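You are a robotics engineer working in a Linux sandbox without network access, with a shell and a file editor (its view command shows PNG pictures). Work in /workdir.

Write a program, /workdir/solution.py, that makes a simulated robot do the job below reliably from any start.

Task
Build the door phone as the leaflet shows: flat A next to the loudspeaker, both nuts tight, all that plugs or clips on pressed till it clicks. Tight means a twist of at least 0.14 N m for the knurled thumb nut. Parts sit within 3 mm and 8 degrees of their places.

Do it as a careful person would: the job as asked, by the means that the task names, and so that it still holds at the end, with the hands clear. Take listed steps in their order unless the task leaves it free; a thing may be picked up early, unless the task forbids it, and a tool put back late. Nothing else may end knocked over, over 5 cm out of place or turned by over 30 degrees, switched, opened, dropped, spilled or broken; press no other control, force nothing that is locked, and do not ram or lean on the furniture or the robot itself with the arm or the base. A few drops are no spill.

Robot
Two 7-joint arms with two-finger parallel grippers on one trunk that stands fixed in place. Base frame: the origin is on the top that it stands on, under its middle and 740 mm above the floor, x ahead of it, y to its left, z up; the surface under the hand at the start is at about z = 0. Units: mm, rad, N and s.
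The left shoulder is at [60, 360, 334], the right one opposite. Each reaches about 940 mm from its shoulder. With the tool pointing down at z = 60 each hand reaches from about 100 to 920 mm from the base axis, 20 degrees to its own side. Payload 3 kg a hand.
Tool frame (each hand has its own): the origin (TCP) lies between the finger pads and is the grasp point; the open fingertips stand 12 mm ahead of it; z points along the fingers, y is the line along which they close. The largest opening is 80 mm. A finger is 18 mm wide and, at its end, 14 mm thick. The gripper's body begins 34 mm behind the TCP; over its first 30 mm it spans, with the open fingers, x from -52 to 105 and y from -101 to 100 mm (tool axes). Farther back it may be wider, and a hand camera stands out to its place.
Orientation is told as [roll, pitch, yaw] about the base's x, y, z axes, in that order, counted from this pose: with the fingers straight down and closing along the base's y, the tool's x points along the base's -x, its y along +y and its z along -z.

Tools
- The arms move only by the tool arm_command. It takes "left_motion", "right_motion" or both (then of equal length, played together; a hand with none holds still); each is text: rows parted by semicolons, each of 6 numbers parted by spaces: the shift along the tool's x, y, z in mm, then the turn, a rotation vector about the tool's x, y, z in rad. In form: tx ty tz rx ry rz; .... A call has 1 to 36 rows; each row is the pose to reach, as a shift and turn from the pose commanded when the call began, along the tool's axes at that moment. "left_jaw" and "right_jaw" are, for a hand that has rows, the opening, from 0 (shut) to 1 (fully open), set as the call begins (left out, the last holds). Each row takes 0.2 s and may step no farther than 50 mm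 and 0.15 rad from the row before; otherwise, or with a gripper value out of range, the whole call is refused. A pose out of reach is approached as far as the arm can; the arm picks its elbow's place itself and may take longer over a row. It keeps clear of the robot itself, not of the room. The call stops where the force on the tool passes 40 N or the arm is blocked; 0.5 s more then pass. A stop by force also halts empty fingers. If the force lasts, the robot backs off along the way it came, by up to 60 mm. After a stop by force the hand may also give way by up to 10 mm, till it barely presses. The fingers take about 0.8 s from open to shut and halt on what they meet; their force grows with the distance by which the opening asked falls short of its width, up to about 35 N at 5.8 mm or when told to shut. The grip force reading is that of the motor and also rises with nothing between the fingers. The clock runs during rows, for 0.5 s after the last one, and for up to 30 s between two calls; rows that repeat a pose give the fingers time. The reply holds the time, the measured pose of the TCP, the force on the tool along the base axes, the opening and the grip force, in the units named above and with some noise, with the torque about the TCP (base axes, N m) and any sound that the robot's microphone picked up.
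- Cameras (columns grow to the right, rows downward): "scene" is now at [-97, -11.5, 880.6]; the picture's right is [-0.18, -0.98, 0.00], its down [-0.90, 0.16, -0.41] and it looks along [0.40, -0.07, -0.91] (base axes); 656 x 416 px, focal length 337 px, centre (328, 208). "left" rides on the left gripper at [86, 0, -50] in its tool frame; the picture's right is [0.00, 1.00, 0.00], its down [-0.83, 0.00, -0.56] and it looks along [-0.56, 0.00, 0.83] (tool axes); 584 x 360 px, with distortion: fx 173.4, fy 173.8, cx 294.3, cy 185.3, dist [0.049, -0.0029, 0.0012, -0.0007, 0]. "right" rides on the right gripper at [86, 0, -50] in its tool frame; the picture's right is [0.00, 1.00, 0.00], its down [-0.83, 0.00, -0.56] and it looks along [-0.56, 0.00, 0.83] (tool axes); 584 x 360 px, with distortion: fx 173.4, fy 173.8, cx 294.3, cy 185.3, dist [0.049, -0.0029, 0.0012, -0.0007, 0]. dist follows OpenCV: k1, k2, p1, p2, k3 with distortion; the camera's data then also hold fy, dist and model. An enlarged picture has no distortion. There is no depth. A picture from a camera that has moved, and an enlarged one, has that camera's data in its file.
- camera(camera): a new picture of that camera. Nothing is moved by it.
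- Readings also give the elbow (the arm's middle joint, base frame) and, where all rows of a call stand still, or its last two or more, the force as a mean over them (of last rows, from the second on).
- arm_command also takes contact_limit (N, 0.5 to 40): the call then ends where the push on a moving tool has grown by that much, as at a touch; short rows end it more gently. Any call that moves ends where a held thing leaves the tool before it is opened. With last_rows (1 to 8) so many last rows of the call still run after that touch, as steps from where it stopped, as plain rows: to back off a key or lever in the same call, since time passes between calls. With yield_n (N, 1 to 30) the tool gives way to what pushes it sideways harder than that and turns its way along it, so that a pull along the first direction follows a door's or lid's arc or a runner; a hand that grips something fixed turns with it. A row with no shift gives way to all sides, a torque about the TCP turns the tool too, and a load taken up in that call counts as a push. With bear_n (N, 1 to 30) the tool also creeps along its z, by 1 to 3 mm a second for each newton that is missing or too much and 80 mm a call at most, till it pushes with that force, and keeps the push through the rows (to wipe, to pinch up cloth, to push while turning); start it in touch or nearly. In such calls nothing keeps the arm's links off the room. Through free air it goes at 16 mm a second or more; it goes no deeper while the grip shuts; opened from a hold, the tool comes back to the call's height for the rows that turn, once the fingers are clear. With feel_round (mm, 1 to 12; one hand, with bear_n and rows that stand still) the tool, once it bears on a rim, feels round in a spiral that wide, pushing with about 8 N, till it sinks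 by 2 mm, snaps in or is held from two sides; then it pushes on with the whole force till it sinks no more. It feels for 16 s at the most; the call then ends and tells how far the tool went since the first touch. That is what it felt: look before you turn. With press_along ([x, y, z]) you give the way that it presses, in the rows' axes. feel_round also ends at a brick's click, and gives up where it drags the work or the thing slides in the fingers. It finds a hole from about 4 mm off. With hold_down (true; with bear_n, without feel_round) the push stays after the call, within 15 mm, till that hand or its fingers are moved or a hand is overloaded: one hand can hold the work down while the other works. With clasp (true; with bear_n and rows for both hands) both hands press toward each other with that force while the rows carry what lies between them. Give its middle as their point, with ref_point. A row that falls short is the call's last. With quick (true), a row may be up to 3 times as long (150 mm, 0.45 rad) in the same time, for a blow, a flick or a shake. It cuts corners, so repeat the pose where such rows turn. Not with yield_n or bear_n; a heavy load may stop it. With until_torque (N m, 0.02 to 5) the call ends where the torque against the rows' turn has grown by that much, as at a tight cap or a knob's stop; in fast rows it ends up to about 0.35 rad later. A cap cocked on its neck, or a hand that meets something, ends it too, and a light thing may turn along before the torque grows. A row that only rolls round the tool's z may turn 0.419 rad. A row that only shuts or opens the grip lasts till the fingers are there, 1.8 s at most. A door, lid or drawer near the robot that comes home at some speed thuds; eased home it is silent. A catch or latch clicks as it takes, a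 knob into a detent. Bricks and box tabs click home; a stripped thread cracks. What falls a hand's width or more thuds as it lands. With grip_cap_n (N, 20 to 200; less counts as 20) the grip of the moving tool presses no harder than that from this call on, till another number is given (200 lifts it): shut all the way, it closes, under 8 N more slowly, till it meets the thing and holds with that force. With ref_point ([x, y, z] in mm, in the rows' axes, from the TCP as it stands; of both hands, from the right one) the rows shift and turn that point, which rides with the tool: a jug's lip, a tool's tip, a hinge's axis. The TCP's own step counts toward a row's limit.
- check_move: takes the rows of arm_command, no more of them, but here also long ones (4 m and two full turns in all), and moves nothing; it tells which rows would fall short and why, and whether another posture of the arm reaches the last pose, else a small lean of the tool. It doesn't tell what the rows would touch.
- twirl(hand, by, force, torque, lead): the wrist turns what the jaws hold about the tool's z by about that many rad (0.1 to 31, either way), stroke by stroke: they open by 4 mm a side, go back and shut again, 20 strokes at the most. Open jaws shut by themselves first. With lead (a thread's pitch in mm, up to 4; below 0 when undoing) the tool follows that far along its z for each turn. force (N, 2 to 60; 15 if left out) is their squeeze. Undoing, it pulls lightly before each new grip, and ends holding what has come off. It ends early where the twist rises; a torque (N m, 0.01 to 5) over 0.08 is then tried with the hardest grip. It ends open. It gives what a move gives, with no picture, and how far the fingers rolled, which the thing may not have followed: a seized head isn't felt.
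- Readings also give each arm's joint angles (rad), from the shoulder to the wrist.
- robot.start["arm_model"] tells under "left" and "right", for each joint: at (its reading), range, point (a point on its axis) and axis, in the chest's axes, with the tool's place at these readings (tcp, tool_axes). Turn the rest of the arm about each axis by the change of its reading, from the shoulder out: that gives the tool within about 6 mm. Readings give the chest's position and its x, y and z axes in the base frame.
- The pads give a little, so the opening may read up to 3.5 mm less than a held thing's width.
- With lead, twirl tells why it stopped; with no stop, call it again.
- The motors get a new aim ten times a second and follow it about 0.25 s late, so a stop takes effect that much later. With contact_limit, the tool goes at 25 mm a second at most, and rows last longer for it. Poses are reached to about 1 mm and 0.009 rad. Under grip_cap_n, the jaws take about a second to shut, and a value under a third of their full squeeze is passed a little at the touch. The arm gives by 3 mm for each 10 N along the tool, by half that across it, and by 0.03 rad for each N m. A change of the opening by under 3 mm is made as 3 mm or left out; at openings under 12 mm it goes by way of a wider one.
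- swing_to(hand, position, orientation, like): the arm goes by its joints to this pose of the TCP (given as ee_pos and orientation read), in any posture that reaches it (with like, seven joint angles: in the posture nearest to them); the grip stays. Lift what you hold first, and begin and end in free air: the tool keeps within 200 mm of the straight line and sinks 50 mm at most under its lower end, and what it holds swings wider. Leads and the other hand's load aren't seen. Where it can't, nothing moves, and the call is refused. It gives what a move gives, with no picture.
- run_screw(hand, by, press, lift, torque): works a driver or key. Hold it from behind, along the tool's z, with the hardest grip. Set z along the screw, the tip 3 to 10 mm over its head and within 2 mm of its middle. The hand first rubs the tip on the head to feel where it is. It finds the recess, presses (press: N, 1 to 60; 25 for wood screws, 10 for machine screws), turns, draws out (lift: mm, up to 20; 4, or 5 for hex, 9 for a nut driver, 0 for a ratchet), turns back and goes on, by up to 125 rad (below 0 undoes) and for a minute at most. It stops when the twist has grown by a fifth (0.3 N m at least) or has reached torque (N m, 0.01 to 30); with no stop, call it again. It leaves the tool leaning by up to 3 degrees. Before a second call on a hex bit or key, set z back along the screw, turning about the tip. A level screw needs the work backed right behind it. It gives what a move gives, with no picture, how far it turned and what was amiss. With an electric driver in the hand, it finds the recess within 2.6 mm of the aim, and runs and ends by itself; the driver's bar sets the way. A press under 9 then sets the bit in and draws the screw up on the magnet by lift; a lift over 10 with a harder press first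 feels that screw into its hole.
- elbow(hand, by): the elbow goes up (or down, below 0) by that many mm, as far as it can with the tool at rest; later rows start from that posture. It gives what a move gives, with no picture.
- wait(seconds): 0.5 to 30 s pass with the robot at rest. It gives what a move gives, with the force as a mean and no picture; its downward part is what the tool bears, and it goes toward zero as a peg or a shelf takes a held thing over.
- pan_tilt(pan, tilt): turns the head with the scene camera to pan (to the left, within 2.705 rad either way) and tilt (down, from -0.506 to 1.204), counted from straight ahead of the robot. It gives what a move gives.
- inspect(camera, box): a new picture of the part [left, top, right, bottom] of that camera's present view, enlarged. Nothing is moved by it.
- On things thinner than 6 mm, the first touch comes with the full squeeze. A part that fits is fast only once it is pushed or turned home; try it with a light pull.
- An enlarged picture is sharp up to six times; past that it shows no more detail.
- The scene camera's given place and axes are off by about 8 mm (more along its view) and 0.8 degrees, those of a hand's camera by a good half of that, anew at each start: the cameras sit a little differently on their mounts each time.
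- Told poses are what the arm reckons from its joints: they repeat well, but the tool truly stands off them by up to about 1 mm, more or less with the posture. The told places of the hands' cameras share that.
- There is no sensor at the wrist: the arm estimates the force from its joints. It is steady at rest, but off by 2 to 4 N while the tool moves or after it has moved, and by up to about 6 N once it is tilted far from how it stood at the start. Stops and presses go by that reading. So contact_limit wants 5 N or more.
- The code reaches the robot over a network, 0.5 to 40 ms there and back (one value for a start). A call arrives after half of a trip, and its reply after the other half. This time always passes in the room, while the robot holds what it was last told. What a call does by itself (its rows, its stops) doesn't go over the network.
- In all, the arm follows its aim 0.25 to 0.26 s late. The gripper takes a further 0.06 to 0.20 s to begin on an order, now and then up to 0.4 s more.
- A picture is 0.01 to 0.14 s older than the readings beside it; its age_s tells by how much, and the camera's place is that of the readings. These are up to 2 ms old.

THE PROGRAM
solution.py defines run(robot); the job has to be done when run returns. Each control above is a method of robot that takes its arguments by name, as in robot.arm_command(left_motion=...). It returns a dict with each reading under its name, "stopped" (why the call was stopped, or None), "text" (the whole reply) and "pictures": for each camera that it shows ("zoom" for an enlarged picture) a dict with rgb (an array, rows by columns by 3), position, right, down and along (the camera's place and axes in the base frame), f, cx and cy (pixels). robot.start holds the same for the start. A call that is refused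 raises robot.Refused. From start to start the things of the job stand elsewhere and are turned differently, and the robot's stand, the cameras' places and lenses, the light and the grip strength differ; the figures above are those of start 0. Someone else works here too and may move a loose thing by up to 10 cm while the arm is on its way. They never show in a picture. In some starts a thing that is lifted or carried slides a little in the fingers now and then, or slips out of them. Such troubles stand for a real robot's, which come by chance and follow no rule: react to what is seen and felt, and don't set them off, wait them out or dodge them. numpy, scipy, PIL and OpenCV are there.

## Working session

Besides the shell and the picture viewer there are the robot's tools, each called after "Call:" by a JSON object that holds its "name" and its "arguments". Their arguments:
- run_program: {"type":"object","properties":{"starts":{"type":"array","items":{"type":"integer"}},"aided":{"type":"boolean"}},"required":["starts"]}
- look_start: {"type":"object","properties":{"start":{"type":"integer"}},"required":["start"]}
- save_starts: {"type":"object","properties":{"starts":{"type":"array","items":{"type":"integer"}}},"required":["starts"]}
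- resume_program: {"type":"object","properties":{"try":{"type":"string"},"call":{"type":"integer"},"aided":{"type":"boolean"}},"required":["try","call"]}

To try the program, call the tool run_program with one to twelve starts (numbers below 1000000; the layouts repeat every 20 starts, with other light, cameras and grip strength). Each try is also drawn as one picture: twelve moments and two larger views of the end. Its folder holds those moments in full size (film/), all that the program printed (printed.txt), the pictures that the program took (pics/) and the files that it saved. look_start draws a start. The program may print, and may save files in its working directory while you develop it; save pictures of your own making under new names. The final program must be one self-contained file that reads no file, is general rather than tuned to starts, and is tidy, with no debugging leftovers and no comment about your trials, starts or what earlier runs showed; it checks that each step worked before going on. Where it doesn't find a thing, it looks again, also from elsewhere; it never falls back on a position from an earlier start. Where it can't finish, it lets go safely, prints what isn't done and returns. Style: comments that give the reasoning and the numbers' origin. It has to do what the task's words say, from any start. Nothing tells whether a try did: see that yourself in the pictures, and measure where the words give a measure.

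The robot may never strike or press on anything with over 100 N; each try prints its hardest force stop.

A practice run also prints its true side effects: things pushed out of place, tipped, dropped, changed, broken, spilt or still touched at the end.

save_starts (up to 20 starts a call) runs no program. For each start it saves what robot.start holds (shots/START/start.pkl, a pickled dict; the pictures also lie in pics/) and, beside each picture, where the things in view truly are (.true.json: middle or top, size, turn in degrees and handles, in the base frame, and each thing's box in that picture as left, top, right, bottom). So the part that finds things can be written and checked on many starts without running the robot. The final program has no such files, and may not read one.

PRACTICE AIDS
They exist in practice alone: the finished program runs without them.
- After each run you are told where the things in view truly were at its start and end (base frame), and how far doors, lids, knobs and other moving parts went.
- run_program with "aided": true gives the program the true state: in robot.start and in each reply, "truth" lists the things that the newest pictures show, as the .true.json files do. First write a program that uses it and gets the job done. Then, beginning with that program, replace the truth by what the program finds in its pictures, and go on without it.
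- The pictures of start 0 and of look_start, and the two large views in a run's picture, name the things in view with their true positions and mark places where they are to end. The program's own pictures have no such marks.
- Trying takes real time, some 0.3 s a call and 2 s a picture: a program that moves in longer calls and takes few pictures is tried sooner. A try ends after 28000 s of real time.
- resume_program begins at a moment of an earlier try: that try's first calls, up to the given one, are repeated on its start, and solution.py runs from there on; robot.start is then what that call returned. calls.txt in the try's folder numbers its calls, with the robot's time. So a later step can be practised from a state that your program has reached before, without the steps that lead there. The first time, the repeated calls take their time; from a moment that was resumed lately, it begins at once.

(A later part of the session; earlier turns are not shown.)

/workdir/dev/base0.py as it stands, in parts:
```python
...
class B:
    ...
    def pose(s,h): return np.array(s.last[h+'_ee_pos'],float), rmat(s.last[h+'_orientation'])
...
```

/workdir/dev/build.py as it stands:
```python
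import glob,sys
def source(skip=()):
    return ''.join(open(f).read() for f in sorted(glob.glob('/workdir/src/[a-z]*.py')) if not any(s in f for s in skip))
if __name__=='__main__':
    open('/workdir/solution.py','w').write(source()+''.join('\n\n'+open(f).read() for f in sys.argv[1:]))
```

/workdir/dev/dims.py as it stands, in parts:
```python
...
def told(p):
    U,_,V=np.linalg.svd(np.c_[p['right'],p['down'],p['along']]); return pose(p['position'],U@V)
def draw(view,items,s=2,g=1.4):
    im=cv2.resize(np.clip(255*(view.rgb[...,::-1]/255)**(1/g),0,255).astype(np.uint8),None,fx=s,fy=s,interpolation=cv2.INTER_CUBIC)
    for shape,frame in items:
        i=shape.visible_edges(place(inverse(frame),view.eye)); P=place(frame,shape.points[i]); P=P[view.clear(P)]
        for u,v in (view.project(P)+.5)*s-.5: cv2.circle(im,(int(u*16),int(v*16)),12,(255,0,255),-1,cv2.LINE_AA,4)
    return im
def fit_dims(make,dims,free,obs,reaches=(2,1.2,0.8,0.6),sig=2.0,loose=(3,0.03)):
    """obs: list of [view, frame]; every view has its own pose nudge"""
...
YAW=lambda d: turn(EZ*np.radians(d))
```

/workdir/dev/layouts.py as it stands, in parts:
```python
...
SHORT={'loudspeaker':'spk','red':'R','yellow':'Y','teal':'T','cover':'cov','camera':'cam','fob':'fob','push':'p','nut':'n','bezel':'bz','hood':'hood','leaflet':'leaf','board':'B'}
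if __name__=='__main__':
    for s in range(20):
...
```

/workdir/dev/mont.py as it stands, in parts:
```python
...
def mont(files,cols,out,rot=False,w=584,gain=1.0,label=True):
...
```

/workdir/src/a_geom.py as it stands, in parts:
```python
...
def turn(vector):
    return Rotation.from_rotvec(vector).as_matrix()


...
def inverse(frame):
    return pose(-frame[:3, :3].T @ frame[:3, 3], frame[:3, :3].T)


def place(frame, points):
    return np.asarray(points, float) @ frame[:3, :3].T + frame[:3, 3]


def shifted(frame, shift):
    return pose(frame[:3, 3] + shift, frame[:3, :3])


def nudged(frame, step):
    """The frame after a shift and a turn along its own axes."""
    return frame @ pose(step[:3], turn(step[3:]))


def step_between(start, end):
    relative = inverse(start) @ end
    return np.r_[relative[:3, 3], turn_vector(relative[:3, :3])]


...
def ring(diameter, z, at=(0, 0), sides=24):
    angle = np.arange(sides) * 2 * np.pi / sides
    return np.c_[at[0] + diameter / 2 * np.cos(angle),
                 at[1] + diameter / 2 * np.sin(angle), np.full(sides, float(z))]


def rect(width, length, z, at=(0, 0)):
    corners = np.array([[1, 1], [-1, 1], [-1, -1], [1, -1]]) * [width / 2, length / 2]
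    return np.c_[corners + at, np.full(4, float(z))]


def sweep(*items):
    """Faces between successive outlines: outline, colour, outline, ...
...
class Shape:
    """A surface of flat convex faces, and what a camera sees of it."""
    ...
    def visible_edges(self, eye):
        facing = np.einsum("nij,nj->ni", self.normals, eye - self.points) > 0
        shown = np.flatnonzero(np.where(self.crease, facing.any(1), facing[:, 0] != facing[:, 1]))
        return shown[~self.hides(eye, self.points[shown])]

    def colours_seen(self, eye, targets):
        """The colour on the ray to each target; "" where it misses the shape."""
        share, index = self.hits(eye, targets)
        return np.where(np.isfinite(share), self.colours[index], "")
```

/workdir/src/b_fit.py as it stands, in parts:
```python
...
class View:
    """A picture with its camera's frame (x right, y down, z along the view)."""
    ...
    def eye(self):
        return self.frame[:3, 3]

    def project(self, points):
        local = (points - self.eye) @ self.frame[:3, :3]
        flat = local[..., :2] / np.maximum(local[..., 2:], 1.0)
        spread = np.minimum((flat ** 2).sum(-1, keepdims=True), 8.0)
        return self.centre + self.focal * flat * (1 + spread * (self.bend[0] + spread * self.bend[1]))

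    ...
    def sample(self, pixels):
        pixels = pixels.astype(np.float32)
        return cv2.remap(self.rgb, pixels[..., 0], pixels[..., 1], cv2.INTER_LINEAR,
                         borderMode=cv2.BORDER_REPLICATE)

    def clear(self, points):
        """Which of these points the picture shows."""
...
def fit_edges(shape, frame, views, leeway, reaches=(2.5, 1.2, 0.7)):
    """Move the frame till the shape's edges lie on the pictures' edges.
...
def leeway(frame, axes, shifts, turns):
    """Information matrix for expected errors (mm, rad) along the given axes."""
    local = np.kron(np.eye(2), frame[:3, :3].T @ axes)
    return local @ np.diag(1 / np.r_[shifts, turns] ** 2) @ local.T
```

View /workdir/v/a.png

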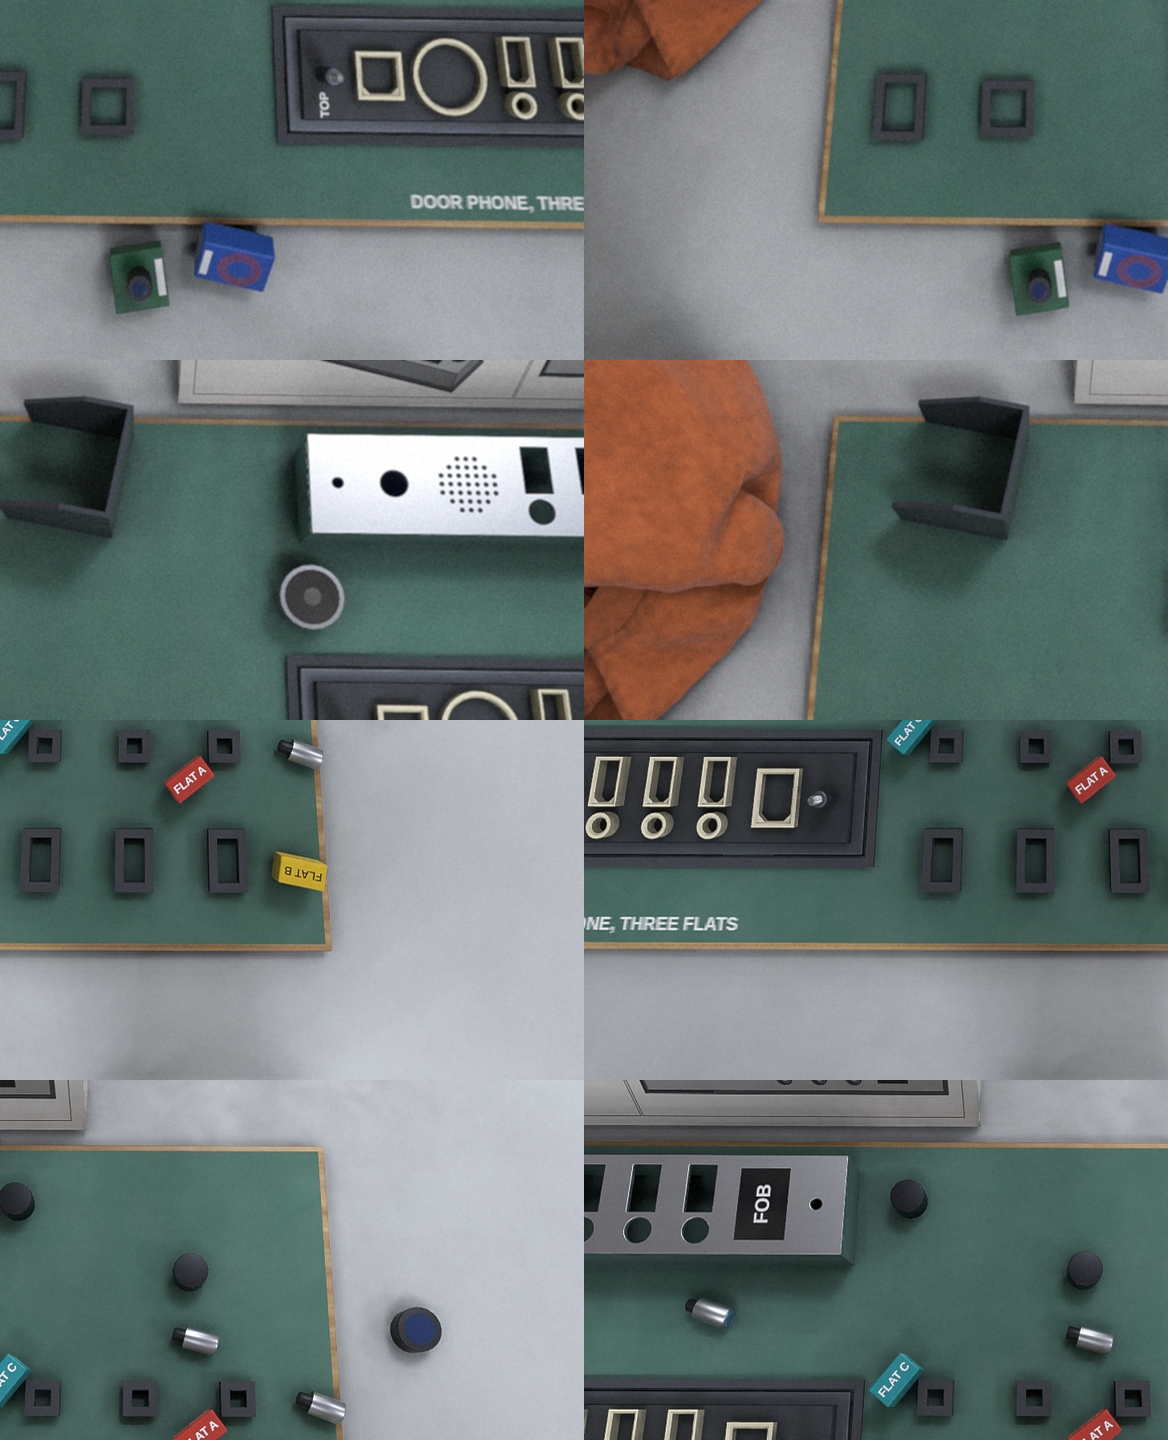

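```bash
cd /workdir && python3 - <<'E'
import pickle,sys,cv2,numpy as np
sys.path.insert(0,'/workdir/dev')
from mont import mont
S=pickle.load(open('/workdir/runs/004_start0/shots_a.pkl','rb'))
print(len(S),[ (i,np.round(X).tolist()) for i,(X,p) in enumerate(S)])
H=pickle.load(open('/workdir/runs/015_start0/shots.pkl','rb'))
ims=[S[i][1]['rgb'][...,::-1].copy() for i in (16,20,26,34,35,36)]+[h[2]['rgb'][...,::-1].copy() for h in H[:3]]
mont(ims,3,'/workdir/v/a.png',True,560,1.5)
E
```

```text
37 [(0, [256.0, 124.0, 17.0]), (1, [256.0, 124.0, 17.0]), (2, [256.0, 124.0, 17.0]), (3, [164.0, 95.0, 15.0]), (4, [164.0, 95.0, 15.0]), (5, [164.0, 95.0, 15.0]), (6, [159.0, 175.0, 10.0]), (7, [159.0, 175.0, 10.0]), (8, [159.0, 175.0, 10.0]), (9, [383.0, 243.0, 35.0]), (10, [383.0, 243.0, 35.0]), (11, [383.0, 243.0, 35.0]), (12, [290, 25, 25]), (13, [290, -40, 25]), (14, [290, -100, 25]), (15, [290, -165, 25]), (16, [290, 25, 25]), (17, [290, -70, 25]), (18, [290, -165, 25]), (19, [303.0, -411.0, 22.0]), (20, [303.0, -411.0, 22.0]), (21, [303.0, -411.0, 22.0]), (22, [369.0, -93.0, 22.0]), (23, [369.0, -93.0, 22.0]), (24, [369.0, -93.0, 22.0]), (25, [352.0, -262.0, 16.0]), (26, [352.0, -262.0, 16.0]), (27, [352.0, -262.0, 16.0]), (28, [366.0, -192.0, 17.0]), (29, [366.0, -192.0, 17.0]), (30, [366.0, -192.0, 17.0]), (31, [304.0, -495.0, 6.0]), (32, [304.0, -495.0, 6.0]), (33, [304.0, -495.0, 6.0]), (34, [425, 20, 39]), (35, [425, -70, 39]), (36, [425, -160, 39])]
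```

View /workdir/v/a.png

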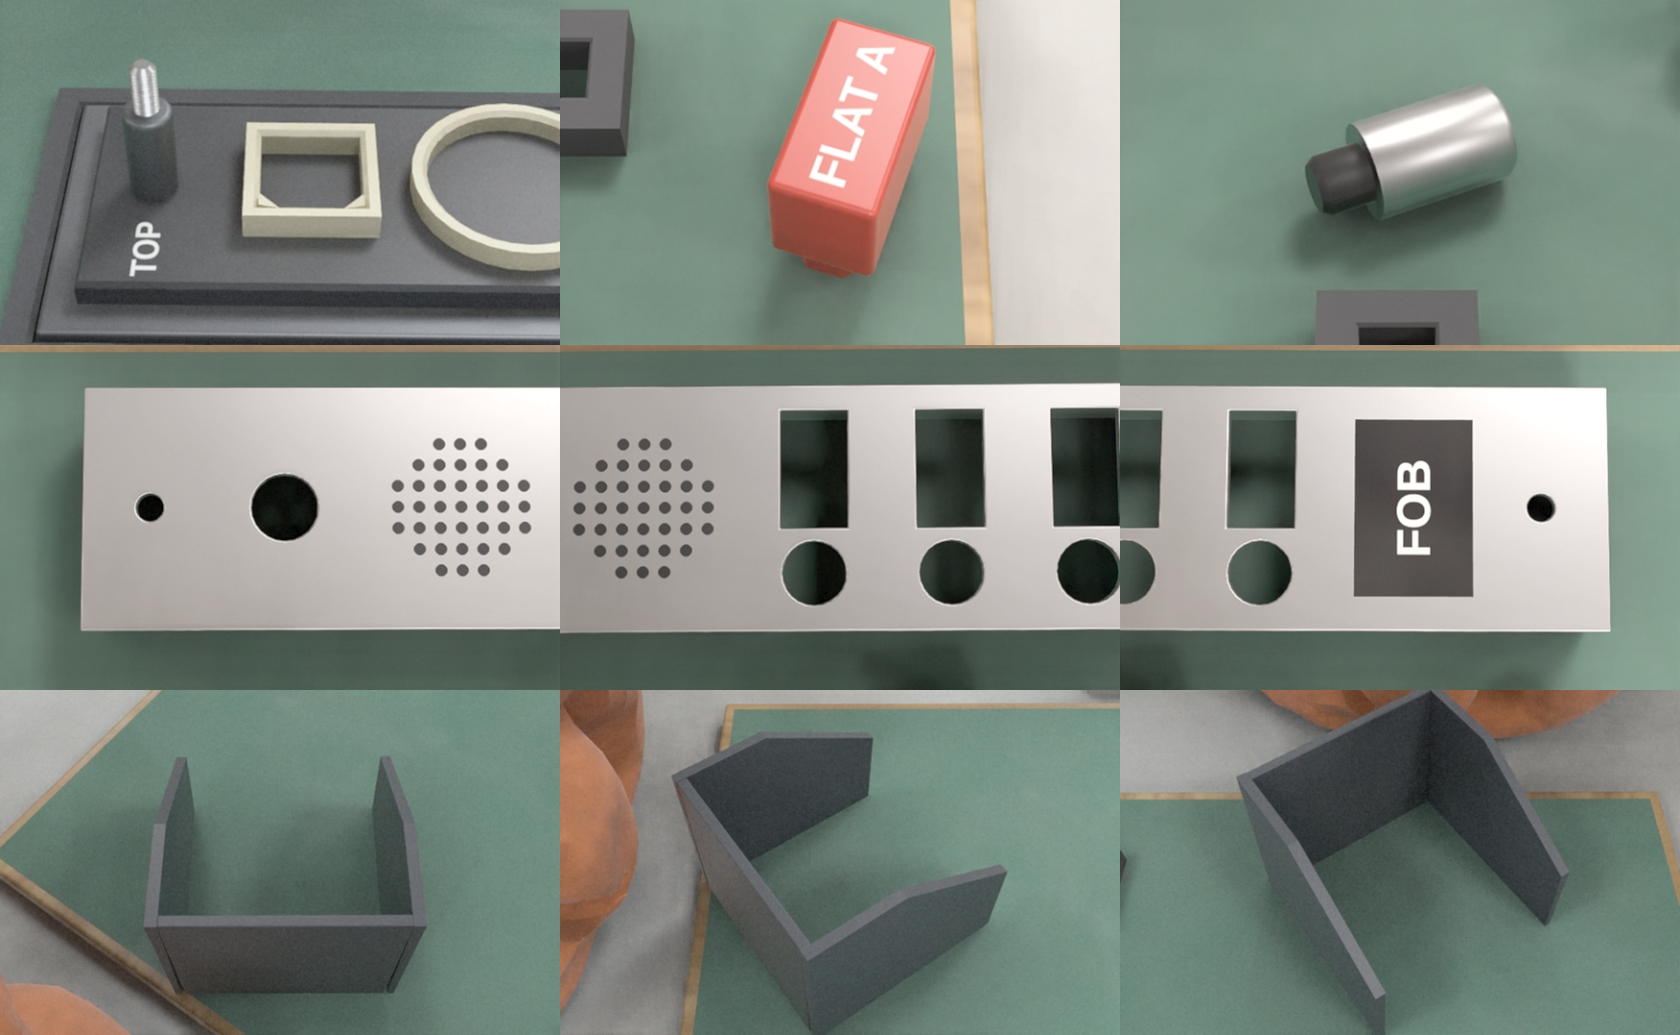

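```bash
cd /workdir/dev && cat > d_cover.py <<'E'
from dims import *
S=pickle.load(open('/workdir/runs/004_start0/shots_a.pkl','rb'))
H=pickle.load(open('/workdir/runs/015_start0/shots.pkl','rb'))
def cover(L,W,hd,hx,ld,lx,ww,wl,wy,w0,bd,by,fw,fl,fx,dx,dp,dd):
    z=30.05
    f=sweep(rect(L,W,0),'steel',rect(L,W,30),'steel')
    holes=[ring(hd,z,(x,0)) for x in(-hx,hx)]+[ring(ld,z,(lx,0)),rect(fw,fl,z,(fx,0))]
    for k in range(3): holes+=[rect(ww,wl,z,(w0+32*k,wy)),ring(bd,z,(w0+32*k,by))]
    for i in range(-3,4):
        for j in range(-3,4):
            if i*i+j*j<=10: holes.append(ring(dd,z,(dx+dp*i,dp*j),8))
    return Shape(f+[(h,'dark') for h in holes],0.8)
d=dict(L=276,W=58,hd=6.5,hx=122,ld=16,lx=-90,ww=16,wl=28,wy=9,w0=-8,bd=15,by=-15.5,fw=27.5,fl=41,fx=92,dx=-48,dp=5,dd=3)
sh=cover(**d); obs=[[View(S[i][1],told(S[i][1])),pose([425,-70,9],YAW(-90))] for i in (34,35,36)]
for o in obs: o[1],sc,_=fit_edges(sh,o[1],[o[0]],leeway(o[1],np.eye(3),[4,4,4],[.01]*3),(6,3,2,1)); print(round(sc,2),end=' ')
d=fit_dims(cover,d,[k for k in d if k not in('hx','W','lx')],obs,(1.2,.8,.6,.5)); 
ims=[draw(obs[0][0],[(cover(**d),obs[0][1])],1)[:356][::-1,::-1]]
def hood(L,W,Hh,t,tb,xk,ze):
    def u(z,e,zk):
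        return np.array([[L/2,W/2,e],[xk,W/2,zk],[-L/2,W/2,z],[-L/2,-W/2,z],[xk,-W/2,zk],[L/2,-W/2,e],[L/2,-W/2+t,e],[xk,-W/2+t,zk],[-L/2+tb,-W/2+t,z],[-L/2+tb,W/2-t,z],[xk,W/2-t,zk],[L/2,W/2-t,e]],float)
    lo,hi=u(0,0,0),u(Hh,ze,Hh)
    f=sweep(lo,'dark',hi)+[(hi[[k,k+1,10-k,11-k]],'dark') for k in range(5)]
    return Shape(f,0.8)
d=dict(L=65,W=65,Hh=52,t=3,tb=3,xk=0,ze=32)
sh=hood(**d); obs=[[View(h[2],told(h[2])),pose([383,243,9],YAW(-55))] for h in H[:5]]
for o in obs: o[1],sc,_=fit_edges(sh,o[1],[o[0]],leeway(o[1],np.eye(3),[4,4,4],[.01]*3),(6,3,2,1)); print(round(sc,2),end=' ')
d=fit_dims(hood,d,[k for k in d if k not in('W',)],obs,(4,3,2,1.2,.8,.6,.5),sig=4); 
print([np.round(o[1][:3,3],1) for o in obs])
ims+=[draw(obs[i][0],[(hood(**d),obs[i][1])],1)[:356][::-1,::-1] for i in (1,2,4)]
cv2.imwrite('/workdir/v/a.png',np.vstack([np.hstack([cv2.resize(i,(584,356)) for i in ims[k:k+2]]) for k in (0,2)]))
E
python3 d_cover.py
```

```text
0.99 0.98 0.9 L=276.33(0.13) hd=6.65(0.13) ld=16.09(0.08) ww=16.05(0.04) wl=28.19(0.05) wy=8.98(0.03) w0=-7.84(0.07) bd=15.06(0.04) by=-15.55(0.03) fw=27.96(0.06) fl=42.01(0.08) fx=92.18(0.07) dx=-47.96(0.06) dp=5.04(0.01) dd=2.98(0.02)
0.58 0.5 0.48 0.64 0.43 L=67.17(0.09) Hh=52.29(0.13) t=0.00(0.00) tb=2.91(0.04) xk=-4.72(0.16) ze=30.03(0.19)
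[array([385.9, 238.6,   4.2]), array([384.6, 239.9,   9.9]), array([384.3, 246.4,   4.7]), array([380.5, 240.6,   5. ]), array([385.9, 242. ,   2. ])]
```

View /workdir/v/a.png

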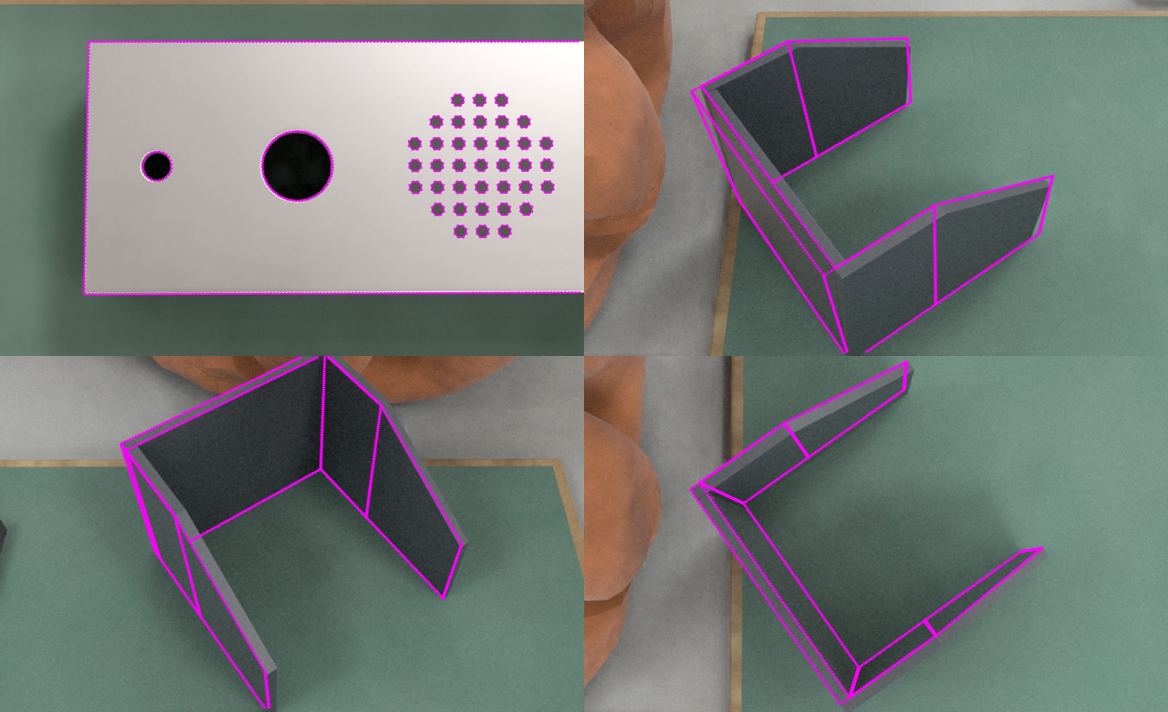

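```bash
cd /workdir/dev && sed -i 's/xk=0,ze=32/xk=-4.5,ze=30/; s/(4,3,2,1.2,.8,.6,.5),sig=4/(1.5,1.2,.8,.6,.5),sig=2/' d_cover.py && python3 - <<'E'
import re
s=open('d_cover.py').read()
s=s.replace("""for o in obs: o[1],sc,_=fit_edges(sh,o[1],[o[0]],leeway(o[1],np.eye(3),[4,4,4],[.01]*3),(6,3,2,1)); print(round(sc,2),end=' ')
d=fit_dims(hood""","""for o in obs:
    R=[fit_edges(sh,shifted(o[1],s),[o[0]],leeway(o[1],np.eye(3),[4,4,4],[.01]*3),(3,2,1)) for s in itertools.product((-3,0,3),repeat=3)]
    o[1],sc,_=max(R,key=lambda r:r[1]); print(round(sc,2),end=' ')
d=fit_dims(hood""")
open('d_cover.py','w').write(s)
E
python3 d_cover.py
```

```text
0.99 0.98 0.9 L=276.33(0.13) hd=6.65(0.13) ld=16.09(0.08) ww=16.05(0.04) wl=28.19(0.05) wy=8.98(0.03) w0=-7.84(0.07) bd=15.06(0.04) by=-15.55(0.03) fw=27.96(0.06) fl=42.01(0.08) fx=92.18(0.07) dx=-47.96(0.06) dp=5.04(0.01) dd=2.98(0.02)
0.71 0.74 0.71 0.75 0.55 L=63.98(0.08) Hh=49.59(0.12) t=3.00(0.03) tb=2.82(0.04) xk=-4.74(0.13) ze=28.15(0.12)
[array([382. , 241.5,  12.4]), array([383.1, 241.4,  13.4]), array([385.4, 242.6,  13.1]), array([382.7, 243.7,  13.9]), array([385.7, 243.4,   4.5])]
```

View /workdir/v/a.png

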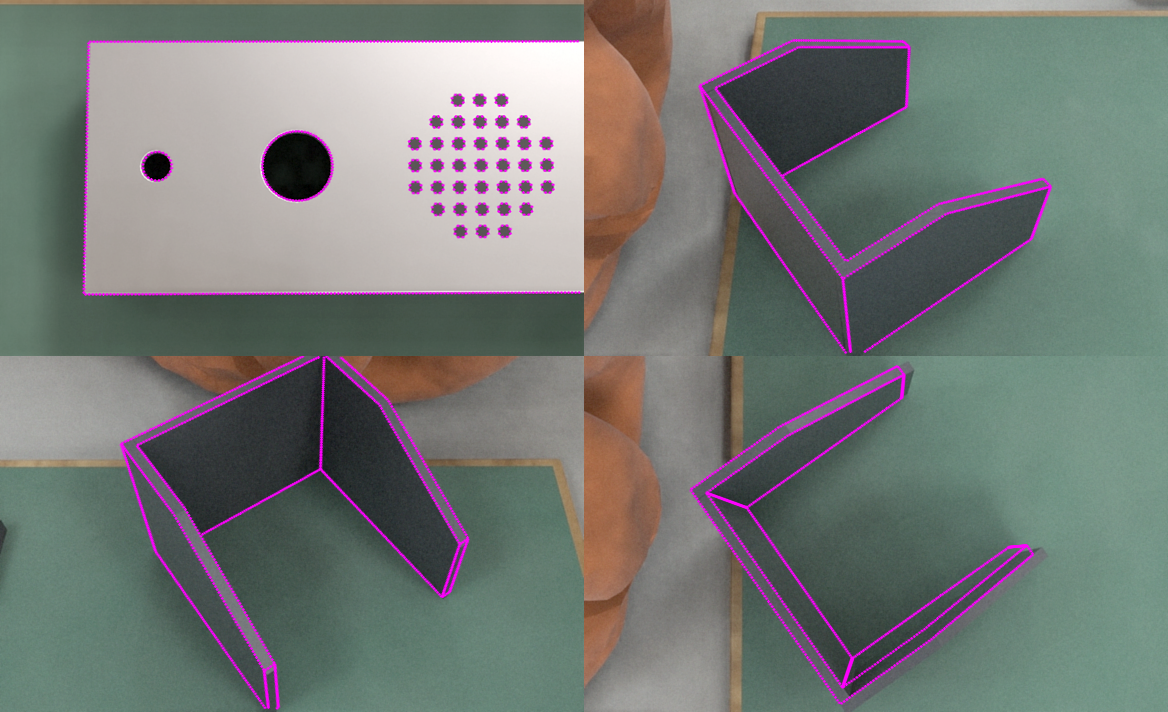

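```bash
cd /workdir
cat > src/c_shapes.py <<'E'


# ---------------------------------------------------------------------------
# What the things look like. All sizes were measured in enlarged pictures.
# A part's frame has its origin under its foot and is turned as the chassis is
# when the part sits right: x runs from the TOP end down the door phone.
# ---------------------------------------------------------------------------

CAMERA_X, SPEAKER_X, FLATS_X, FOB_X, STUD_X = -90, -48, (-8, 24, 56), 92, 122
PLATE_Y, PUSH_Y = 9, -15.5
BOARD_SIZE, BOARD_TOP = (720, 270), 9.0
DECAL = 0.05  # prints lie this much above their face


def solid(outline, size, low, high, colour, at=(0, 0)):
    return sweep(colour, outline(*size, low, at), colour, outline(*size, high, at), colour)


def socket(outline, outer, inner, floor, top, colour, at, lead=0.0):
    """A wall round a hole, with a bevel that leads into it."""
    mouth = [outline(*np.add(inner, 2 * lead), top, at), colour] if lead else []
    return sweep(outline(*outer, floor, at), colour, outline(*outer, top, at), colour, *mouth,
                 outline(*inner, top - 1.2 * lead, at), colour, outline(*inner, floor, at))


def stud_faces(low):
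    faces = []
    for x in (-STUD_X, STUD_X):
        at = x, 0
        faces += sweep(ring(5, low, at), "steel", ring(5, 40.5, at), "steel", ring(3, 42, at), "steel")
    return faces


def chassis_faces():
    faces = (solid(rect, (284, 66), 0, 4, "dark") + solid(rect, (270, 52), 4, 10, "dark") + stud_faces(31)
             + socket(rect, (27, 27), (20.8, 20.8), 10, 16, "cream", (CAMERA_X, 0), 1)
             + socket(ring, (43.4,), (37.2,), 10, 15, "cream", (SPEAKER_X, 0), 1)
             + socket(rect, (25, 33), (19, 27), 10, 16, "cream", (FOB_X, 0), 1))
    for x in FLATS_X:
        faces += socket(rect, (16, 28.2), (11.7, 24), 10, 18, "cream", (x, PLATE_Y), 1)
        faces += socket(ring, (14.3,), (8.5,), 10, 18, "cream", (x, PUSH_Y), 1)
    for x in (-STUD_X, STUD_X):
        faces += solid(ring, (9,), 10, 31, "dark", (x, 0))
    return faces


def camera_faces():
    return (solid(rect, (20, 20), 0, 5, "dark") + solid(rect, (30, 30), 5, 17, "green")
            + sweep(ring(14, 17), "dark", ring(14, 28.2), "dark", ring(12.4, 29), "dark", ring(8, 29), "glass")
            + [(rect(18, 4, 17 + DECAL, (0, -12.2)), "white")])


def speaker_faces():
    return sweep("steel", ring(36, 0), "steel", ring(36, 15), "steel", ring(31, 15), "dark", ring(10, 15), "grey")


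def fob_faces():
    faces = solid(rect, (18, 26), 0, 5, "dark") + solid(rect, (28, 40), 5, 19, "blue")
    for diameter in (15.3, 19.5, 23.6):
        faces += sweep(ring(diameter + 1.1, 19 + DECAL, (0, 2.6)), "copper", ring(diameter - 1.1, 19 + DECAL, (0, 2.6)))
    return faces + [(rect(18.4, 4.1, 19 + DECAL, (0, -16.9)), "white")]


def plate_faces(colour):
    return solid(rect, (11, 23), 0, 7, colour) + solid(rect, (14, 26), 7, 25, colour)


def push_faces():
    return sweep("dark", ring(6, 0), "dark", ring(8, 1), "dark", ring(8, 7), "steel", ring(13, 7), "steel",
                 ring(13, 25), "steel", ring(11, 26), "steel")


def cover_faces():
    top = 30 + DECAL
    marks = [ring(6.6, top, (x, 0)) for x in (-STUD_X, STUD_X)]
    marks += [ring(16, top, (CAMERA_X, 0)), rect(28, 42, top, (FOB_X, 0))]
    for x in FLATS_X:
        marks += [rect(16, 28, top, (x, PLATE_Y)), ring(15, top, (x, PUSH_Y))]
    return solid(rect, (276, 58), 0, 30, "steel") + [(mark, "dark") for mark in marks]


def nut_faces():
    return sweep("dark", ring(20, 0), "dark", ring(20, 14.5), "dark", ring(19.3, 15), "dark")


def bezel_faces():
    return sweep("dark", ring(26, 0), "dark", ring(26, 11), "dark", ring(24, 12), "dark", ring(18, 12), "glass")


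def hood_faces():
    """Three walls 3 mm thick; the side walls slope down toward the open end."""
    half = np.array([[32.5, 32.5, 30], [-5, 32.5, 52], [-32.5, 32.5, 52]])
    outside = np.vstack([half, half[::-1] * [1, -1, 1]])
    inside = outside - np.c_[[0, 0, -3, -3, 0, 0], np.sign(outside[:, 1]) * 3, np.zeros(6)]
    high = np.vstack([outside, inside[::-1]])
    low = high * [1, 1, 0]
    strips = [[k, k + 1, 10 - k, 11 - k] for k in range(5)]
    return (sweep(low, "dark", high) + [(high[strip], "dark") for strip in strips]
            + [(low[strip[::-1]], "dark") for strip in strips])
E
cat > dev/lib.py <<'E'
import sys,pickle,glob,time; sys.path.insert(0,'/workdir/dev')
import build
exec(build.source(),globals())
def told(p):
    U,_,V=np.linalg.svd(np.c_[p['right'],p['down'],p['along']]); return pose(p['position'],U@V)
def tool_of(r,h): return pose(r[h+'_ee_pos'],Rotation.from_euler('xyz',r[h+'_orientation']).as_matrix()@DOWN)
def draw(view,items,s=2,g=1.4):
    im=cv2.resize(np.clip(255*(view.rgb[...,::-1]/255)**(1/g),0,255).astype(np.uint8),None,fx=s,fy=s,interpolation=cv2.INTER_CUBIC)
    for shape,frame in items:
        i=shape.visible_edges(place(inverse(frame),view.eye)); P=place(frame,shape.points[i]); P=P[view.clear(P)]
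        for u,v in (view.project(P)+.5)*s-.5: cv2.circle(im,(int(u*16),int(v*16)),8,(255,0,255),-1,cv2.LINE_AA,4)
    return im
def sheet(ims,cols,w=584,out='/workdir/v/a.png',rot=True):
    ims=[cv2.resize(i[::-1,::-1] if rot else i,(w,int(w*i.shape[0]/i.shape[1]) if i.shape[0]==i.shape[1] else int(w*360/584)),interpolation=cv2.INTER_AREA) for i in ims]
    while len(ims)%cols: ims.append(ims[0]*0)
    cv2.imwrite(out,np.vstack([np.hstack(ims[k:k+cols]) for k in range(0,len(ims),cols)]))
YAW=lambda d: turn(EZ*np.radians(d))
SURVEYS={int(f.split('start')[1].split('/')[0]):f for f in glob.glob('/workdir/runs/00[78]_start*/survey.pkl')}
np.set_printoptions(precision=2,suppress=True,linewidth=170)
E
cat > dev/t_cal.py <<'E'
from lib import *
from scipy.optimize import least_squares
sh=Shape(chassis_faces()); out={}
def solve_mount(sightings,chassis):
    def misfit(x):
        mount,frame=nudged(np.eye(4),x[:6]),nudged(chassis,x[6:])
        rest=[x/[4,4,4,.01,.01,.01,20,20,.5,.002,.002,.1]]
        for tool,seen,root in sightings:
            rest.append(root@step_between(seen,tool@inverse(mount)@inverse(tool)@frame))
        return np.concatenate(rest)
    r=least_squares(misfit,np.zeros(12)); return nudged(np.eye(4),r.x[:6]),nudged(chassis,r.x[6:]),r
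for s,f in sorted(SURVEYS.items()):
    shots,T=pickle.load(open(f,'rb')); c=[t for t in T if 'board' in t['name']][0]['centre']; F=pose([c[0]-50,c[1],9],YAW(-90)); out[s]={}
    for hand in HANDS:
        S=[];sc=[]
        for tag,h,p,r in shots:
            if tag=='cal' and h==hand:
                v=View(p,told(p)); G,found,info=fit_edges(sh,F,[v],leeway(F,np.eye(3),[6,6,6],[.02]*3),(7,4,2,1,.7)); sc.append(found)
                cov=np.linalg.inv(info+np.eye(6)*1e-3)+np.diag([.4]*3+[.002]*3)**2
                S.append((tool_of(r,h),G,np.linalg.cholesky(np.linalg.inv(cov)).T))
        M,C,r=solve_mount(S,F); out[s][hand]=M; out[s]['chassis']=C
        cam=np.array([86,0,-50.])
        print(s,hand[0],np.array(sc),'cam shift',place(M,cam)-cam,np.degrees(r.x[3:6]),'chassis',r.x[6:9],'%.2f'%np.degrees(r.x[11]),'cost %.1f'%r.cost,'sd',np.sqrt(np.diag(np.linalg.inv(r.jac.T@r.jac)))[:3])
pickle.dump(out,open('mounts.pkl','wb'))
E
cd dev && time python3 t_cal.py
```

```text
0 l [0.72 0.82 0.72] cam shift [2.91 1.84 3.17] [-0.14 -0.56  0.4 ] chassis [ 0.64  0.47 -0.04] -0.23 cost 18.3 sd [0.4  0.48 0.56]
0 r [0.73 0.78 0.74] cam shift [6.78 2.04 1.14] [ 0.26 -0.82 -0.05] chassis [-0.65 -0.05 -0.01] 0.24 cost 25.4 sd [0.41 0.51 0.56]
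1 l [0.66 0.84 0.62] cam shift [-4.9   0.45 -0.15] [ 0.07  0.73 -0.04] chassis [ 0.21 -0.17  0.01] 0.05 cost 10.1 sd [0.45 0.45 0.56]
1 r [0.72 0.79 0.73] cam shift [ 6.93 -1.5  -5.32] [ 0.1  -0.56 -0.31] chassis [-0.5  -0.29 -0.19] 0.85 cost 24.5 sd [0.42 0.51 0.56]
2 l [0.47 0.84 0.62] cam shift [ 0.47  3.89 -7.77] [ 0.68  0.39 -0.45] chassis [-0.21 -0.4  -0.15] 0.53 cost 52.7 sd [0.49 0.49 0.57]
2 r [0.42 0.8  0.42] cam shift [-4.74  3.61  2.56] [0.29 1.06 0.26] chassis [-0.72 -0.87 -0.36] -0.11 cost 120.6 sd [0.46 0.46 0.56]
3 l [0.63 0.74 0.55] cam shift [0.22 4.85 0.95] [ 0.73 -0.19  0.44] chassis [ 0.19  0.65 -0.05] -0.54 cost 21.9 sd [0.44 0.47 0.56]
3 r [0.27 0.33 0.4 ] cam shift [-2.52  3.7  -0.96] [1.18 0.17 0.1 ] chassis [ 1.52  0.11 -0.3 ] 0.43 cost 119.1 sd [0.47 0.53 0.58]
5 l [0.74 0.46 0.74] cam shift [ 1.59 -4.92  1.6 ] [-0.03 -0.49 -0.07] chassis [ 0.08 -0.61 -0.03] -0.19 cost 104.8 sd [0.42 0.49 0.56]
5 r [0.64 0.79 0.74] cam shift [-3.22 -2.2  -2.91] [-0.02  0.6   0.1 ] chassis [ 0.23 -0.89 -0.03] -0.15 cost 26.7 sd [0.42 0.46 0.56]
8 l [0.48 0.38 0.72] cam shift [10.27  2.66  2.31] [-0.36 -1.52  0.35] chassis [0.09 0.73 0.06] -0.08 cost 104.8 sd [0.42 0.56 0.58]
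8 r [0.68 0.71 0.68] cam shift [ 3.05 -3.36  7.54] [-0.18 -0.95 -0.07] chassis [0.11 0.58 0.04] 0.31 cost 28.8 sd [0.4  0.49 0.56]
10 l [0.73 0.82 0.73] cam shift [ 4.99 -1.73  1.59] [-0.37 -0.72  0.16] chassis [-0.44 -0.13 -0.06] 0.48 cost 21.3 sd [0.41 0.5  0.56]
10 r [0.72 0.81 0.74] cam shift [ 4.05 -3.59  3.48] [ 0.17 -0.87 -0.22] chassis [-1.16 -0.22 -0.09] 0.39 cost 29.7 sd [0.4  0.49 0.56]
12 l [0.68 0.75 0.6 ] cam shift [-1.16  5.49  2.38] [ 0.56 -0.44  0.01] chassis [ 0.57 -0.25 -0.03] 0.19 cost 14.6 sd [0.45 0.47 0.56]
12 r [0.7  0.77 0.72] cam shift [ 5.57  3.3  -0.4 ] [ 0.57 -0.59 -0.22] chassis [0.15 0.18 0.02] -0.03 cost 28.6 sd [0.41 0.5  0.56]
13 l [0.63 0.73 0.67] cam shift [ 9.34  0.04 -3.13] [ 0.41 -1.3   0.36] chassis [ 0.92 -0.27 -0.17] 0.04 cost 25.8 sd [0.43 0.53 0.57]
13 r [0.69 0.77 0.68] cam shift [3.84 0.51 2.93] [ 0.48 -1.08 -0.53] chassis [-0.13  0.43 -0.01] 0.51 cost 18.3 sd [0.43 0.48 0.56]
16 l [0.7  0.79 0.62] cam shift [ 4.41  0.83 -8.06] [ 0.34 -0.17  0.08] chassis [ 0.8   0.55 -0.2 ] 0.02 cost 10.9 sd [0.46 0.5  0.56]
16 r [0.38 0.79 0.39] cam shift [-11.04   1.3   -0.96] [-0.37  2.67  0.05] chassis [-1.12  0.06 -0.68] 0.31 cost 251.8 sd [0.48 0.45 0.56]
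17 l [0.75 0.83 0.74] cam shift [5.75 0.   1.56] [ 0.3  -0.62  0.11] chassis [ 0.13 -0.16 -0.07] 0.13 cost 20.1 sd [0.41 0.5  0.56]
17 r [0.34 0.72 0.69] cam shift [-2.65  0.76  4.44] [-0.19  0.51 -0.04] chassis [-0.8  -1.39 -0.19] 0.02 cost 121.8 sd [0.45 0.47 0.56]
real	0m37.467s
user	1m7.656s
sys	0m6.158s
```

```bash
cd /workdir/dev && cat > t_col.py <<'E'
from lib import *
M=pickle.load(open('mounts.pkl','rb'))
SH={'loudspeaker':speaker_faces(),'camera':camera_faces(),'fob':fob_faces(),'red':plate_faces('red'),'yellow':plate_faces('yellow'),'teal':plate_faces('teal'),'nut':nut_faces(),'bezel':bezel_faces(),'hood':hood_faces(),'chassis':chassis_faces(),'cover':cover_faces()}
SH={k:Shape(v) for k,v in SH.items()}
rows=[]
for s,f in sorted(SURVEYS.items()):
    shots,T=pickle.load(open(f,'rb'))
    for tag,h,p,r in shots:
        if tag!='survey': continue
        tool=tool_of(r,h); v=View(p,tool@M[s][h]@inverse(tool)@told(p))
        im=cv2.GaussianBlur(v.rgb,(0,0),1.5); px=im.reshape(-1,3)[::7]; m=px.mean(1)
        g=px[(px[:,1]>px[:,0]*1.2)&(px[:,1]>px[:,2]*1.03)]; w=px[(np.ptp(px,axis=1)<0.15*m)&(m>1.2*np.median(g[:,1]))]
        G=np.median(g,0); rows.append((s,h,'board',G,G))
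        if len(w)>3000: rows.append((s,h,'table',np.median(w,0),G))
        for t in T:
            k=[k for k in SH if k in t['name']]
            if not k or t['tilt']: continue
            sh=SH[k[0]]; F=pose([*t['centre'][:2],t['foot_top_z'][0]],YAW(t['yaw']))
            if not v.inside(v.project(F[:3,3]),40): continue
            F,sc,_=fit_edges(sh,F,[v],leeway(F,np.eye(3),[3,3,.3],[.002,.002,.05]),(3,2,1))
            if sc<0.5: continue
            eye=place(inverse(F),v.eye); b=sh.corners; P=np.random.uniform(b.min(0),b.max(0),(3000,3))
            cs=[sh.colours_seen(eye,P+d) for d in ([0,0,0],[.8,0,0],[-.8,0,0],[0,.8,0],[0,-.8,0])]; ok=np.all([c==cs[0] for c in cs],0); pix=v.project(place(F,P)); ok&=v.inside(pix,2)
            col=v.sample(pix[None])[0]
            for c in set(cs[0][ok])-{''}:
                q=col[ok&(cs[0]==c)]
                if len(q)>4: rows.append((s,h,k[0]+':'+c,np.median(q,0),G))
pickle.dump(rows,open('cols.pkl','wb'))
for name in sorted({r[2] for r in rows}):
    A=np.array([r[3] for r in rows if r[2]==name]); G=np.array([r[4] for r in rows if r[2]==name])
    def ch(A): 
        L=np.log(A+15); return np.c_[L[:,0]-L[:,1],L[:,2]-L[:,1]]
    c=ch(A); l=np.log((A.mean(1)+15)/(G.mean(1)+15))
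    print('%-20s n%3d'%(name,len(A)),np.median(A,0).round(),'chroma',c.mean(0),'sd',c.std(0),'rel sd',(c-ch(G)).std(0),'lum %.2f %.2f..%.2f'%(np.median(l),l.min(),l.max()),'abs %d..%d'%(A.mean(1).min(),A.mean(1).max()))
E
python3 t_col.py
```

```text
bezel:dark           n  8 [53. 53. 55.] chroma [0.   0.05] sd [0.02 0.02] rel sd [0.01 0.01] lum -0.45 -0.66..-0.28 abs 33..58
bezel:glass          n  8 [44. 56. 92.] chroma [-0.18  0.41] sd [0.02 0.02] rel sd [0.01 0.01] lum -0.31 -0.49..-0.13 abs 42..67
board                n 88 [ 76. 106.  97.] chroma [-0.28 -0.08] sd [0.02 0.03] rel sd [0. 0.] lum 0.00 0.00..0.00 abs 66..129
camera:dark          n  3 [32. 33. 33.] chroma [-0.03  0.01] sd [0.01 0.02] rel sd [0.   0.02] lum -0.77 -0.95..-0.75 abs 32..34
camera:glass         n  3 [53. 61. 95.] chroma [-0.14  0.36] sd [0.03 0.05] rel sd [0.02 0.03] lum -0.27 -0.30..-0.23 abs 61..75
camera:green         n  3 [67. 94. 83.] chroma [-0.29 -0.14] sd [0.04 0.02] rel sd [0.03 0.02] lum -0.10 -0.21..-0.10 abs 75..83
camera:white         n  3 [194. 191. 202.] chroma [0.   0.02] sd [0.01 0.03] rel sd [0. 0.] lum 0.66 0.62..0.68 abs 170..220
chassis:cream        n 14 [165. 157. 140.] chroma [ 0.04 -0.12] sd [0.01 0.03] rel sd [0.01 0.01] lum 0.45 0.34..0.57 abs 119..176
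chassis:dark         n 14 [59. 60. 62.] chroma [-0.02  0.05] sd [0.01 0.03] rel sd [0.01 0.01] lum -0.37 -0.47..-0.27 abs 41..75
chassis:steel        n  2 [118. 118. 121.] chroma [0.   0.03] sd [0.01 0.03] rel sd [0. 0.] lum 0.23 0.17..0.29 abs 118..119
cover:dark           n 18 [23. 32. 31.] chroma [-0.13 -0.02] sd [0.08 0.03] rel sd [0.07 0.03] lum -0.88 -1.11..-0.79 abs 17..38
cover:steel          n 18 [198. 198. 209.] chroma [0.01 0.03] sd [0.02 0.03] rel sd [0.01 0.01] lum 0.77 0.16..0.88 abs 92..254
fob:blue             n  4 [ 72.  94. 160.] chroma [-0.24  0.47] sd [0.04 0.01] rel sd [0.04 0.04] lum 0.21 0.15..0.28 abs 94..127
fob:white            n  4 [208. 208. 212.] chroma [-0.    0.01] sd [0.   0.02] rel sd [0.   0.01] lum 0.81 0.79..0.83 abs 191..231
hood:dark            n  6 [30. 36. 37.] chroma [-0.13  0.03] sd [0.01 0.03] rel sd [0.01 0.01] lum -0.64 -0.82..-0.55 abs 28..58
loudspeaker:dark     n 13 [56. 54. 55.] chroma [0.03 0.01] sd [0.02 0.02] rel sd [0.01 0.  ] lum -0.39 -0.42..-0.33 abs 47..72
loudspeaker:grey     n 13 [86. 83. 86.] chroma [0.03 0.01] sd [0.02 0.02] rel sd [0.01 0.  ] lum -0.03 -0.04..0.02 abs 76..109
loudspeaker:steel    n 13 [132. 133. 136.] chroma [-0.01  0.04] sd [0.02 0.02] rel sd [0.01 0.01] lum 0.33 0.25..0.43 abs 118..155
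nut:dark             n 35 [44. 44. 49.] chroma [-0.02  0.08] sd [0.02 0.03] rel sd [0.01 0.01] lum -0.63 -0.88..-0.46 abs 24..63
red:red              n  6 [181.  68.  64.] chroma [ 0.87 -0.07] sd [0.02 0.04] rel sd [0.   0.01] lum 0.12 -0.04..0.15 abs 98..114
table                n 85 [168. 167. 169.] chroma [0.   0.01] sd [0.02 0.02] rel sd [0.01 0.01] lum 0.53 0.33..0.78 abs 102..233
teal:teal            n  9 [ 61. 155. 167.] chroma [-0.81  0.05] sd [0.05 0.03] rel sd [0.05 0.  ] lum 0.22 0.17..0.25 abs 88..160
yellow:yellow        n  6 [206. 170.  50.] chroma [ 0.17 -1.04] sd [0.02 0.07] rel sd [0.01 0.03] lum 0.39 0.33..0.44 abs 98..161
```

```bash
cd /workdir/dev && cat > d_nests.py <<'E'
from lib import *
M=pickle.load(open('mounts.pkl','rb'))
def ortho(views,F,xs,ys,z,s):
    X,Y=np.meshgrid(np.arange(xs[0],xs[1],1/s),np.arange(ys[1],ys[0],-1/s)); P=place(F,np.stack([X,Y,X*0+z],-1)); acc=np.zeros(X.shape+(3,)); n=np.zeros(X.shape)
    for v in views:
        px=v.project(P); ok=v.inside(px)&(n==0); acc+=v.sample(px)*ok[...,None]; n+=ok
    im=np.ascontiguousarray((255*(acc/np.maximum(n,1)[...,None]/255)**.7).astype(np.uint8)[...,::-1])
    return im
def ticks(im,xs,ys,s,step):
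    for x in np.arange(np.ceil(xs[0]/step)*step,xs[1],step): u=int((x-xs[0])*s); cv2.line(im,(u,0),(u,8),(0,0,255)); cv2.putText(im,'%g'%x,(u-8,20),0,.35,(0,0,255))
    for y in np.arange(np.ceil(ys[0]/step)*step,ys[1],step): v=int((ys[1]-y)*s); cv2.line(im,(0,v),(8,v),(0,0,255)); cv2.putText(im,'%g'%y,(10,v+3),0,.35,(0,0,255))
    return im
def views(s):
    shots,T=pickle.load(open(SURVEYS[s],'rb')); c=[t for t in T if 'board' in t['name']][0]['centre']
    return [View(p,tool_of(r,h)@M[s][h]@inverse(tool_of(r,h))@told(p)) for tag,h,p,r in shots if tag=='survey'],pose([c[0]-50,c[1],9],YAW(-90)),T
if __name__=='__main__':
    V,F,T=views(1); xs,ys=(-380,380),(-100,240)
    a=ticks(ortho(V,F,xs,ys,8,2),xs,ys,2,20)
    S=pickle.load(open('/workdir/runs/004_start0/shots_a.pkl','rb')); ims=[]
    for ids,G,c in (((19,20,21),pose([303,-411,9],YAW(-109)),'red'),((22,23,24),pose([369,-93,9],YAW(-175)),'teal')):
        for i in ids[:2]:
            v=View(S[i][1],told(S[i][1])); sh=Shape(plate_faces(c))
            H,sc,_=max((fit_edges(sh,shifted(G,d),[v],leeway(G,np.eye(3),[4,4,4],[.01,.01,.1]),(3,2,1)) for d in itertools.product((-3,0,3),repeat=3)),key=lambda r:r[1])
            ims.append(ticks(ortho([v],H@pose(axes=YAW(90)),(-14,14),(-8,8),25,13.5),(-14,14),(-8,8),13.5,2))
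    b=np.hstack(ims); b=cv2.copyMakeBorder(b,0,0,0,a.shape[1]-b.shape[1],0)
    cv2.imwrite('/workdir/v/a.png',np.vstack([a,b]))
E
python3 d_nests.py
```

```text
(no output)
```

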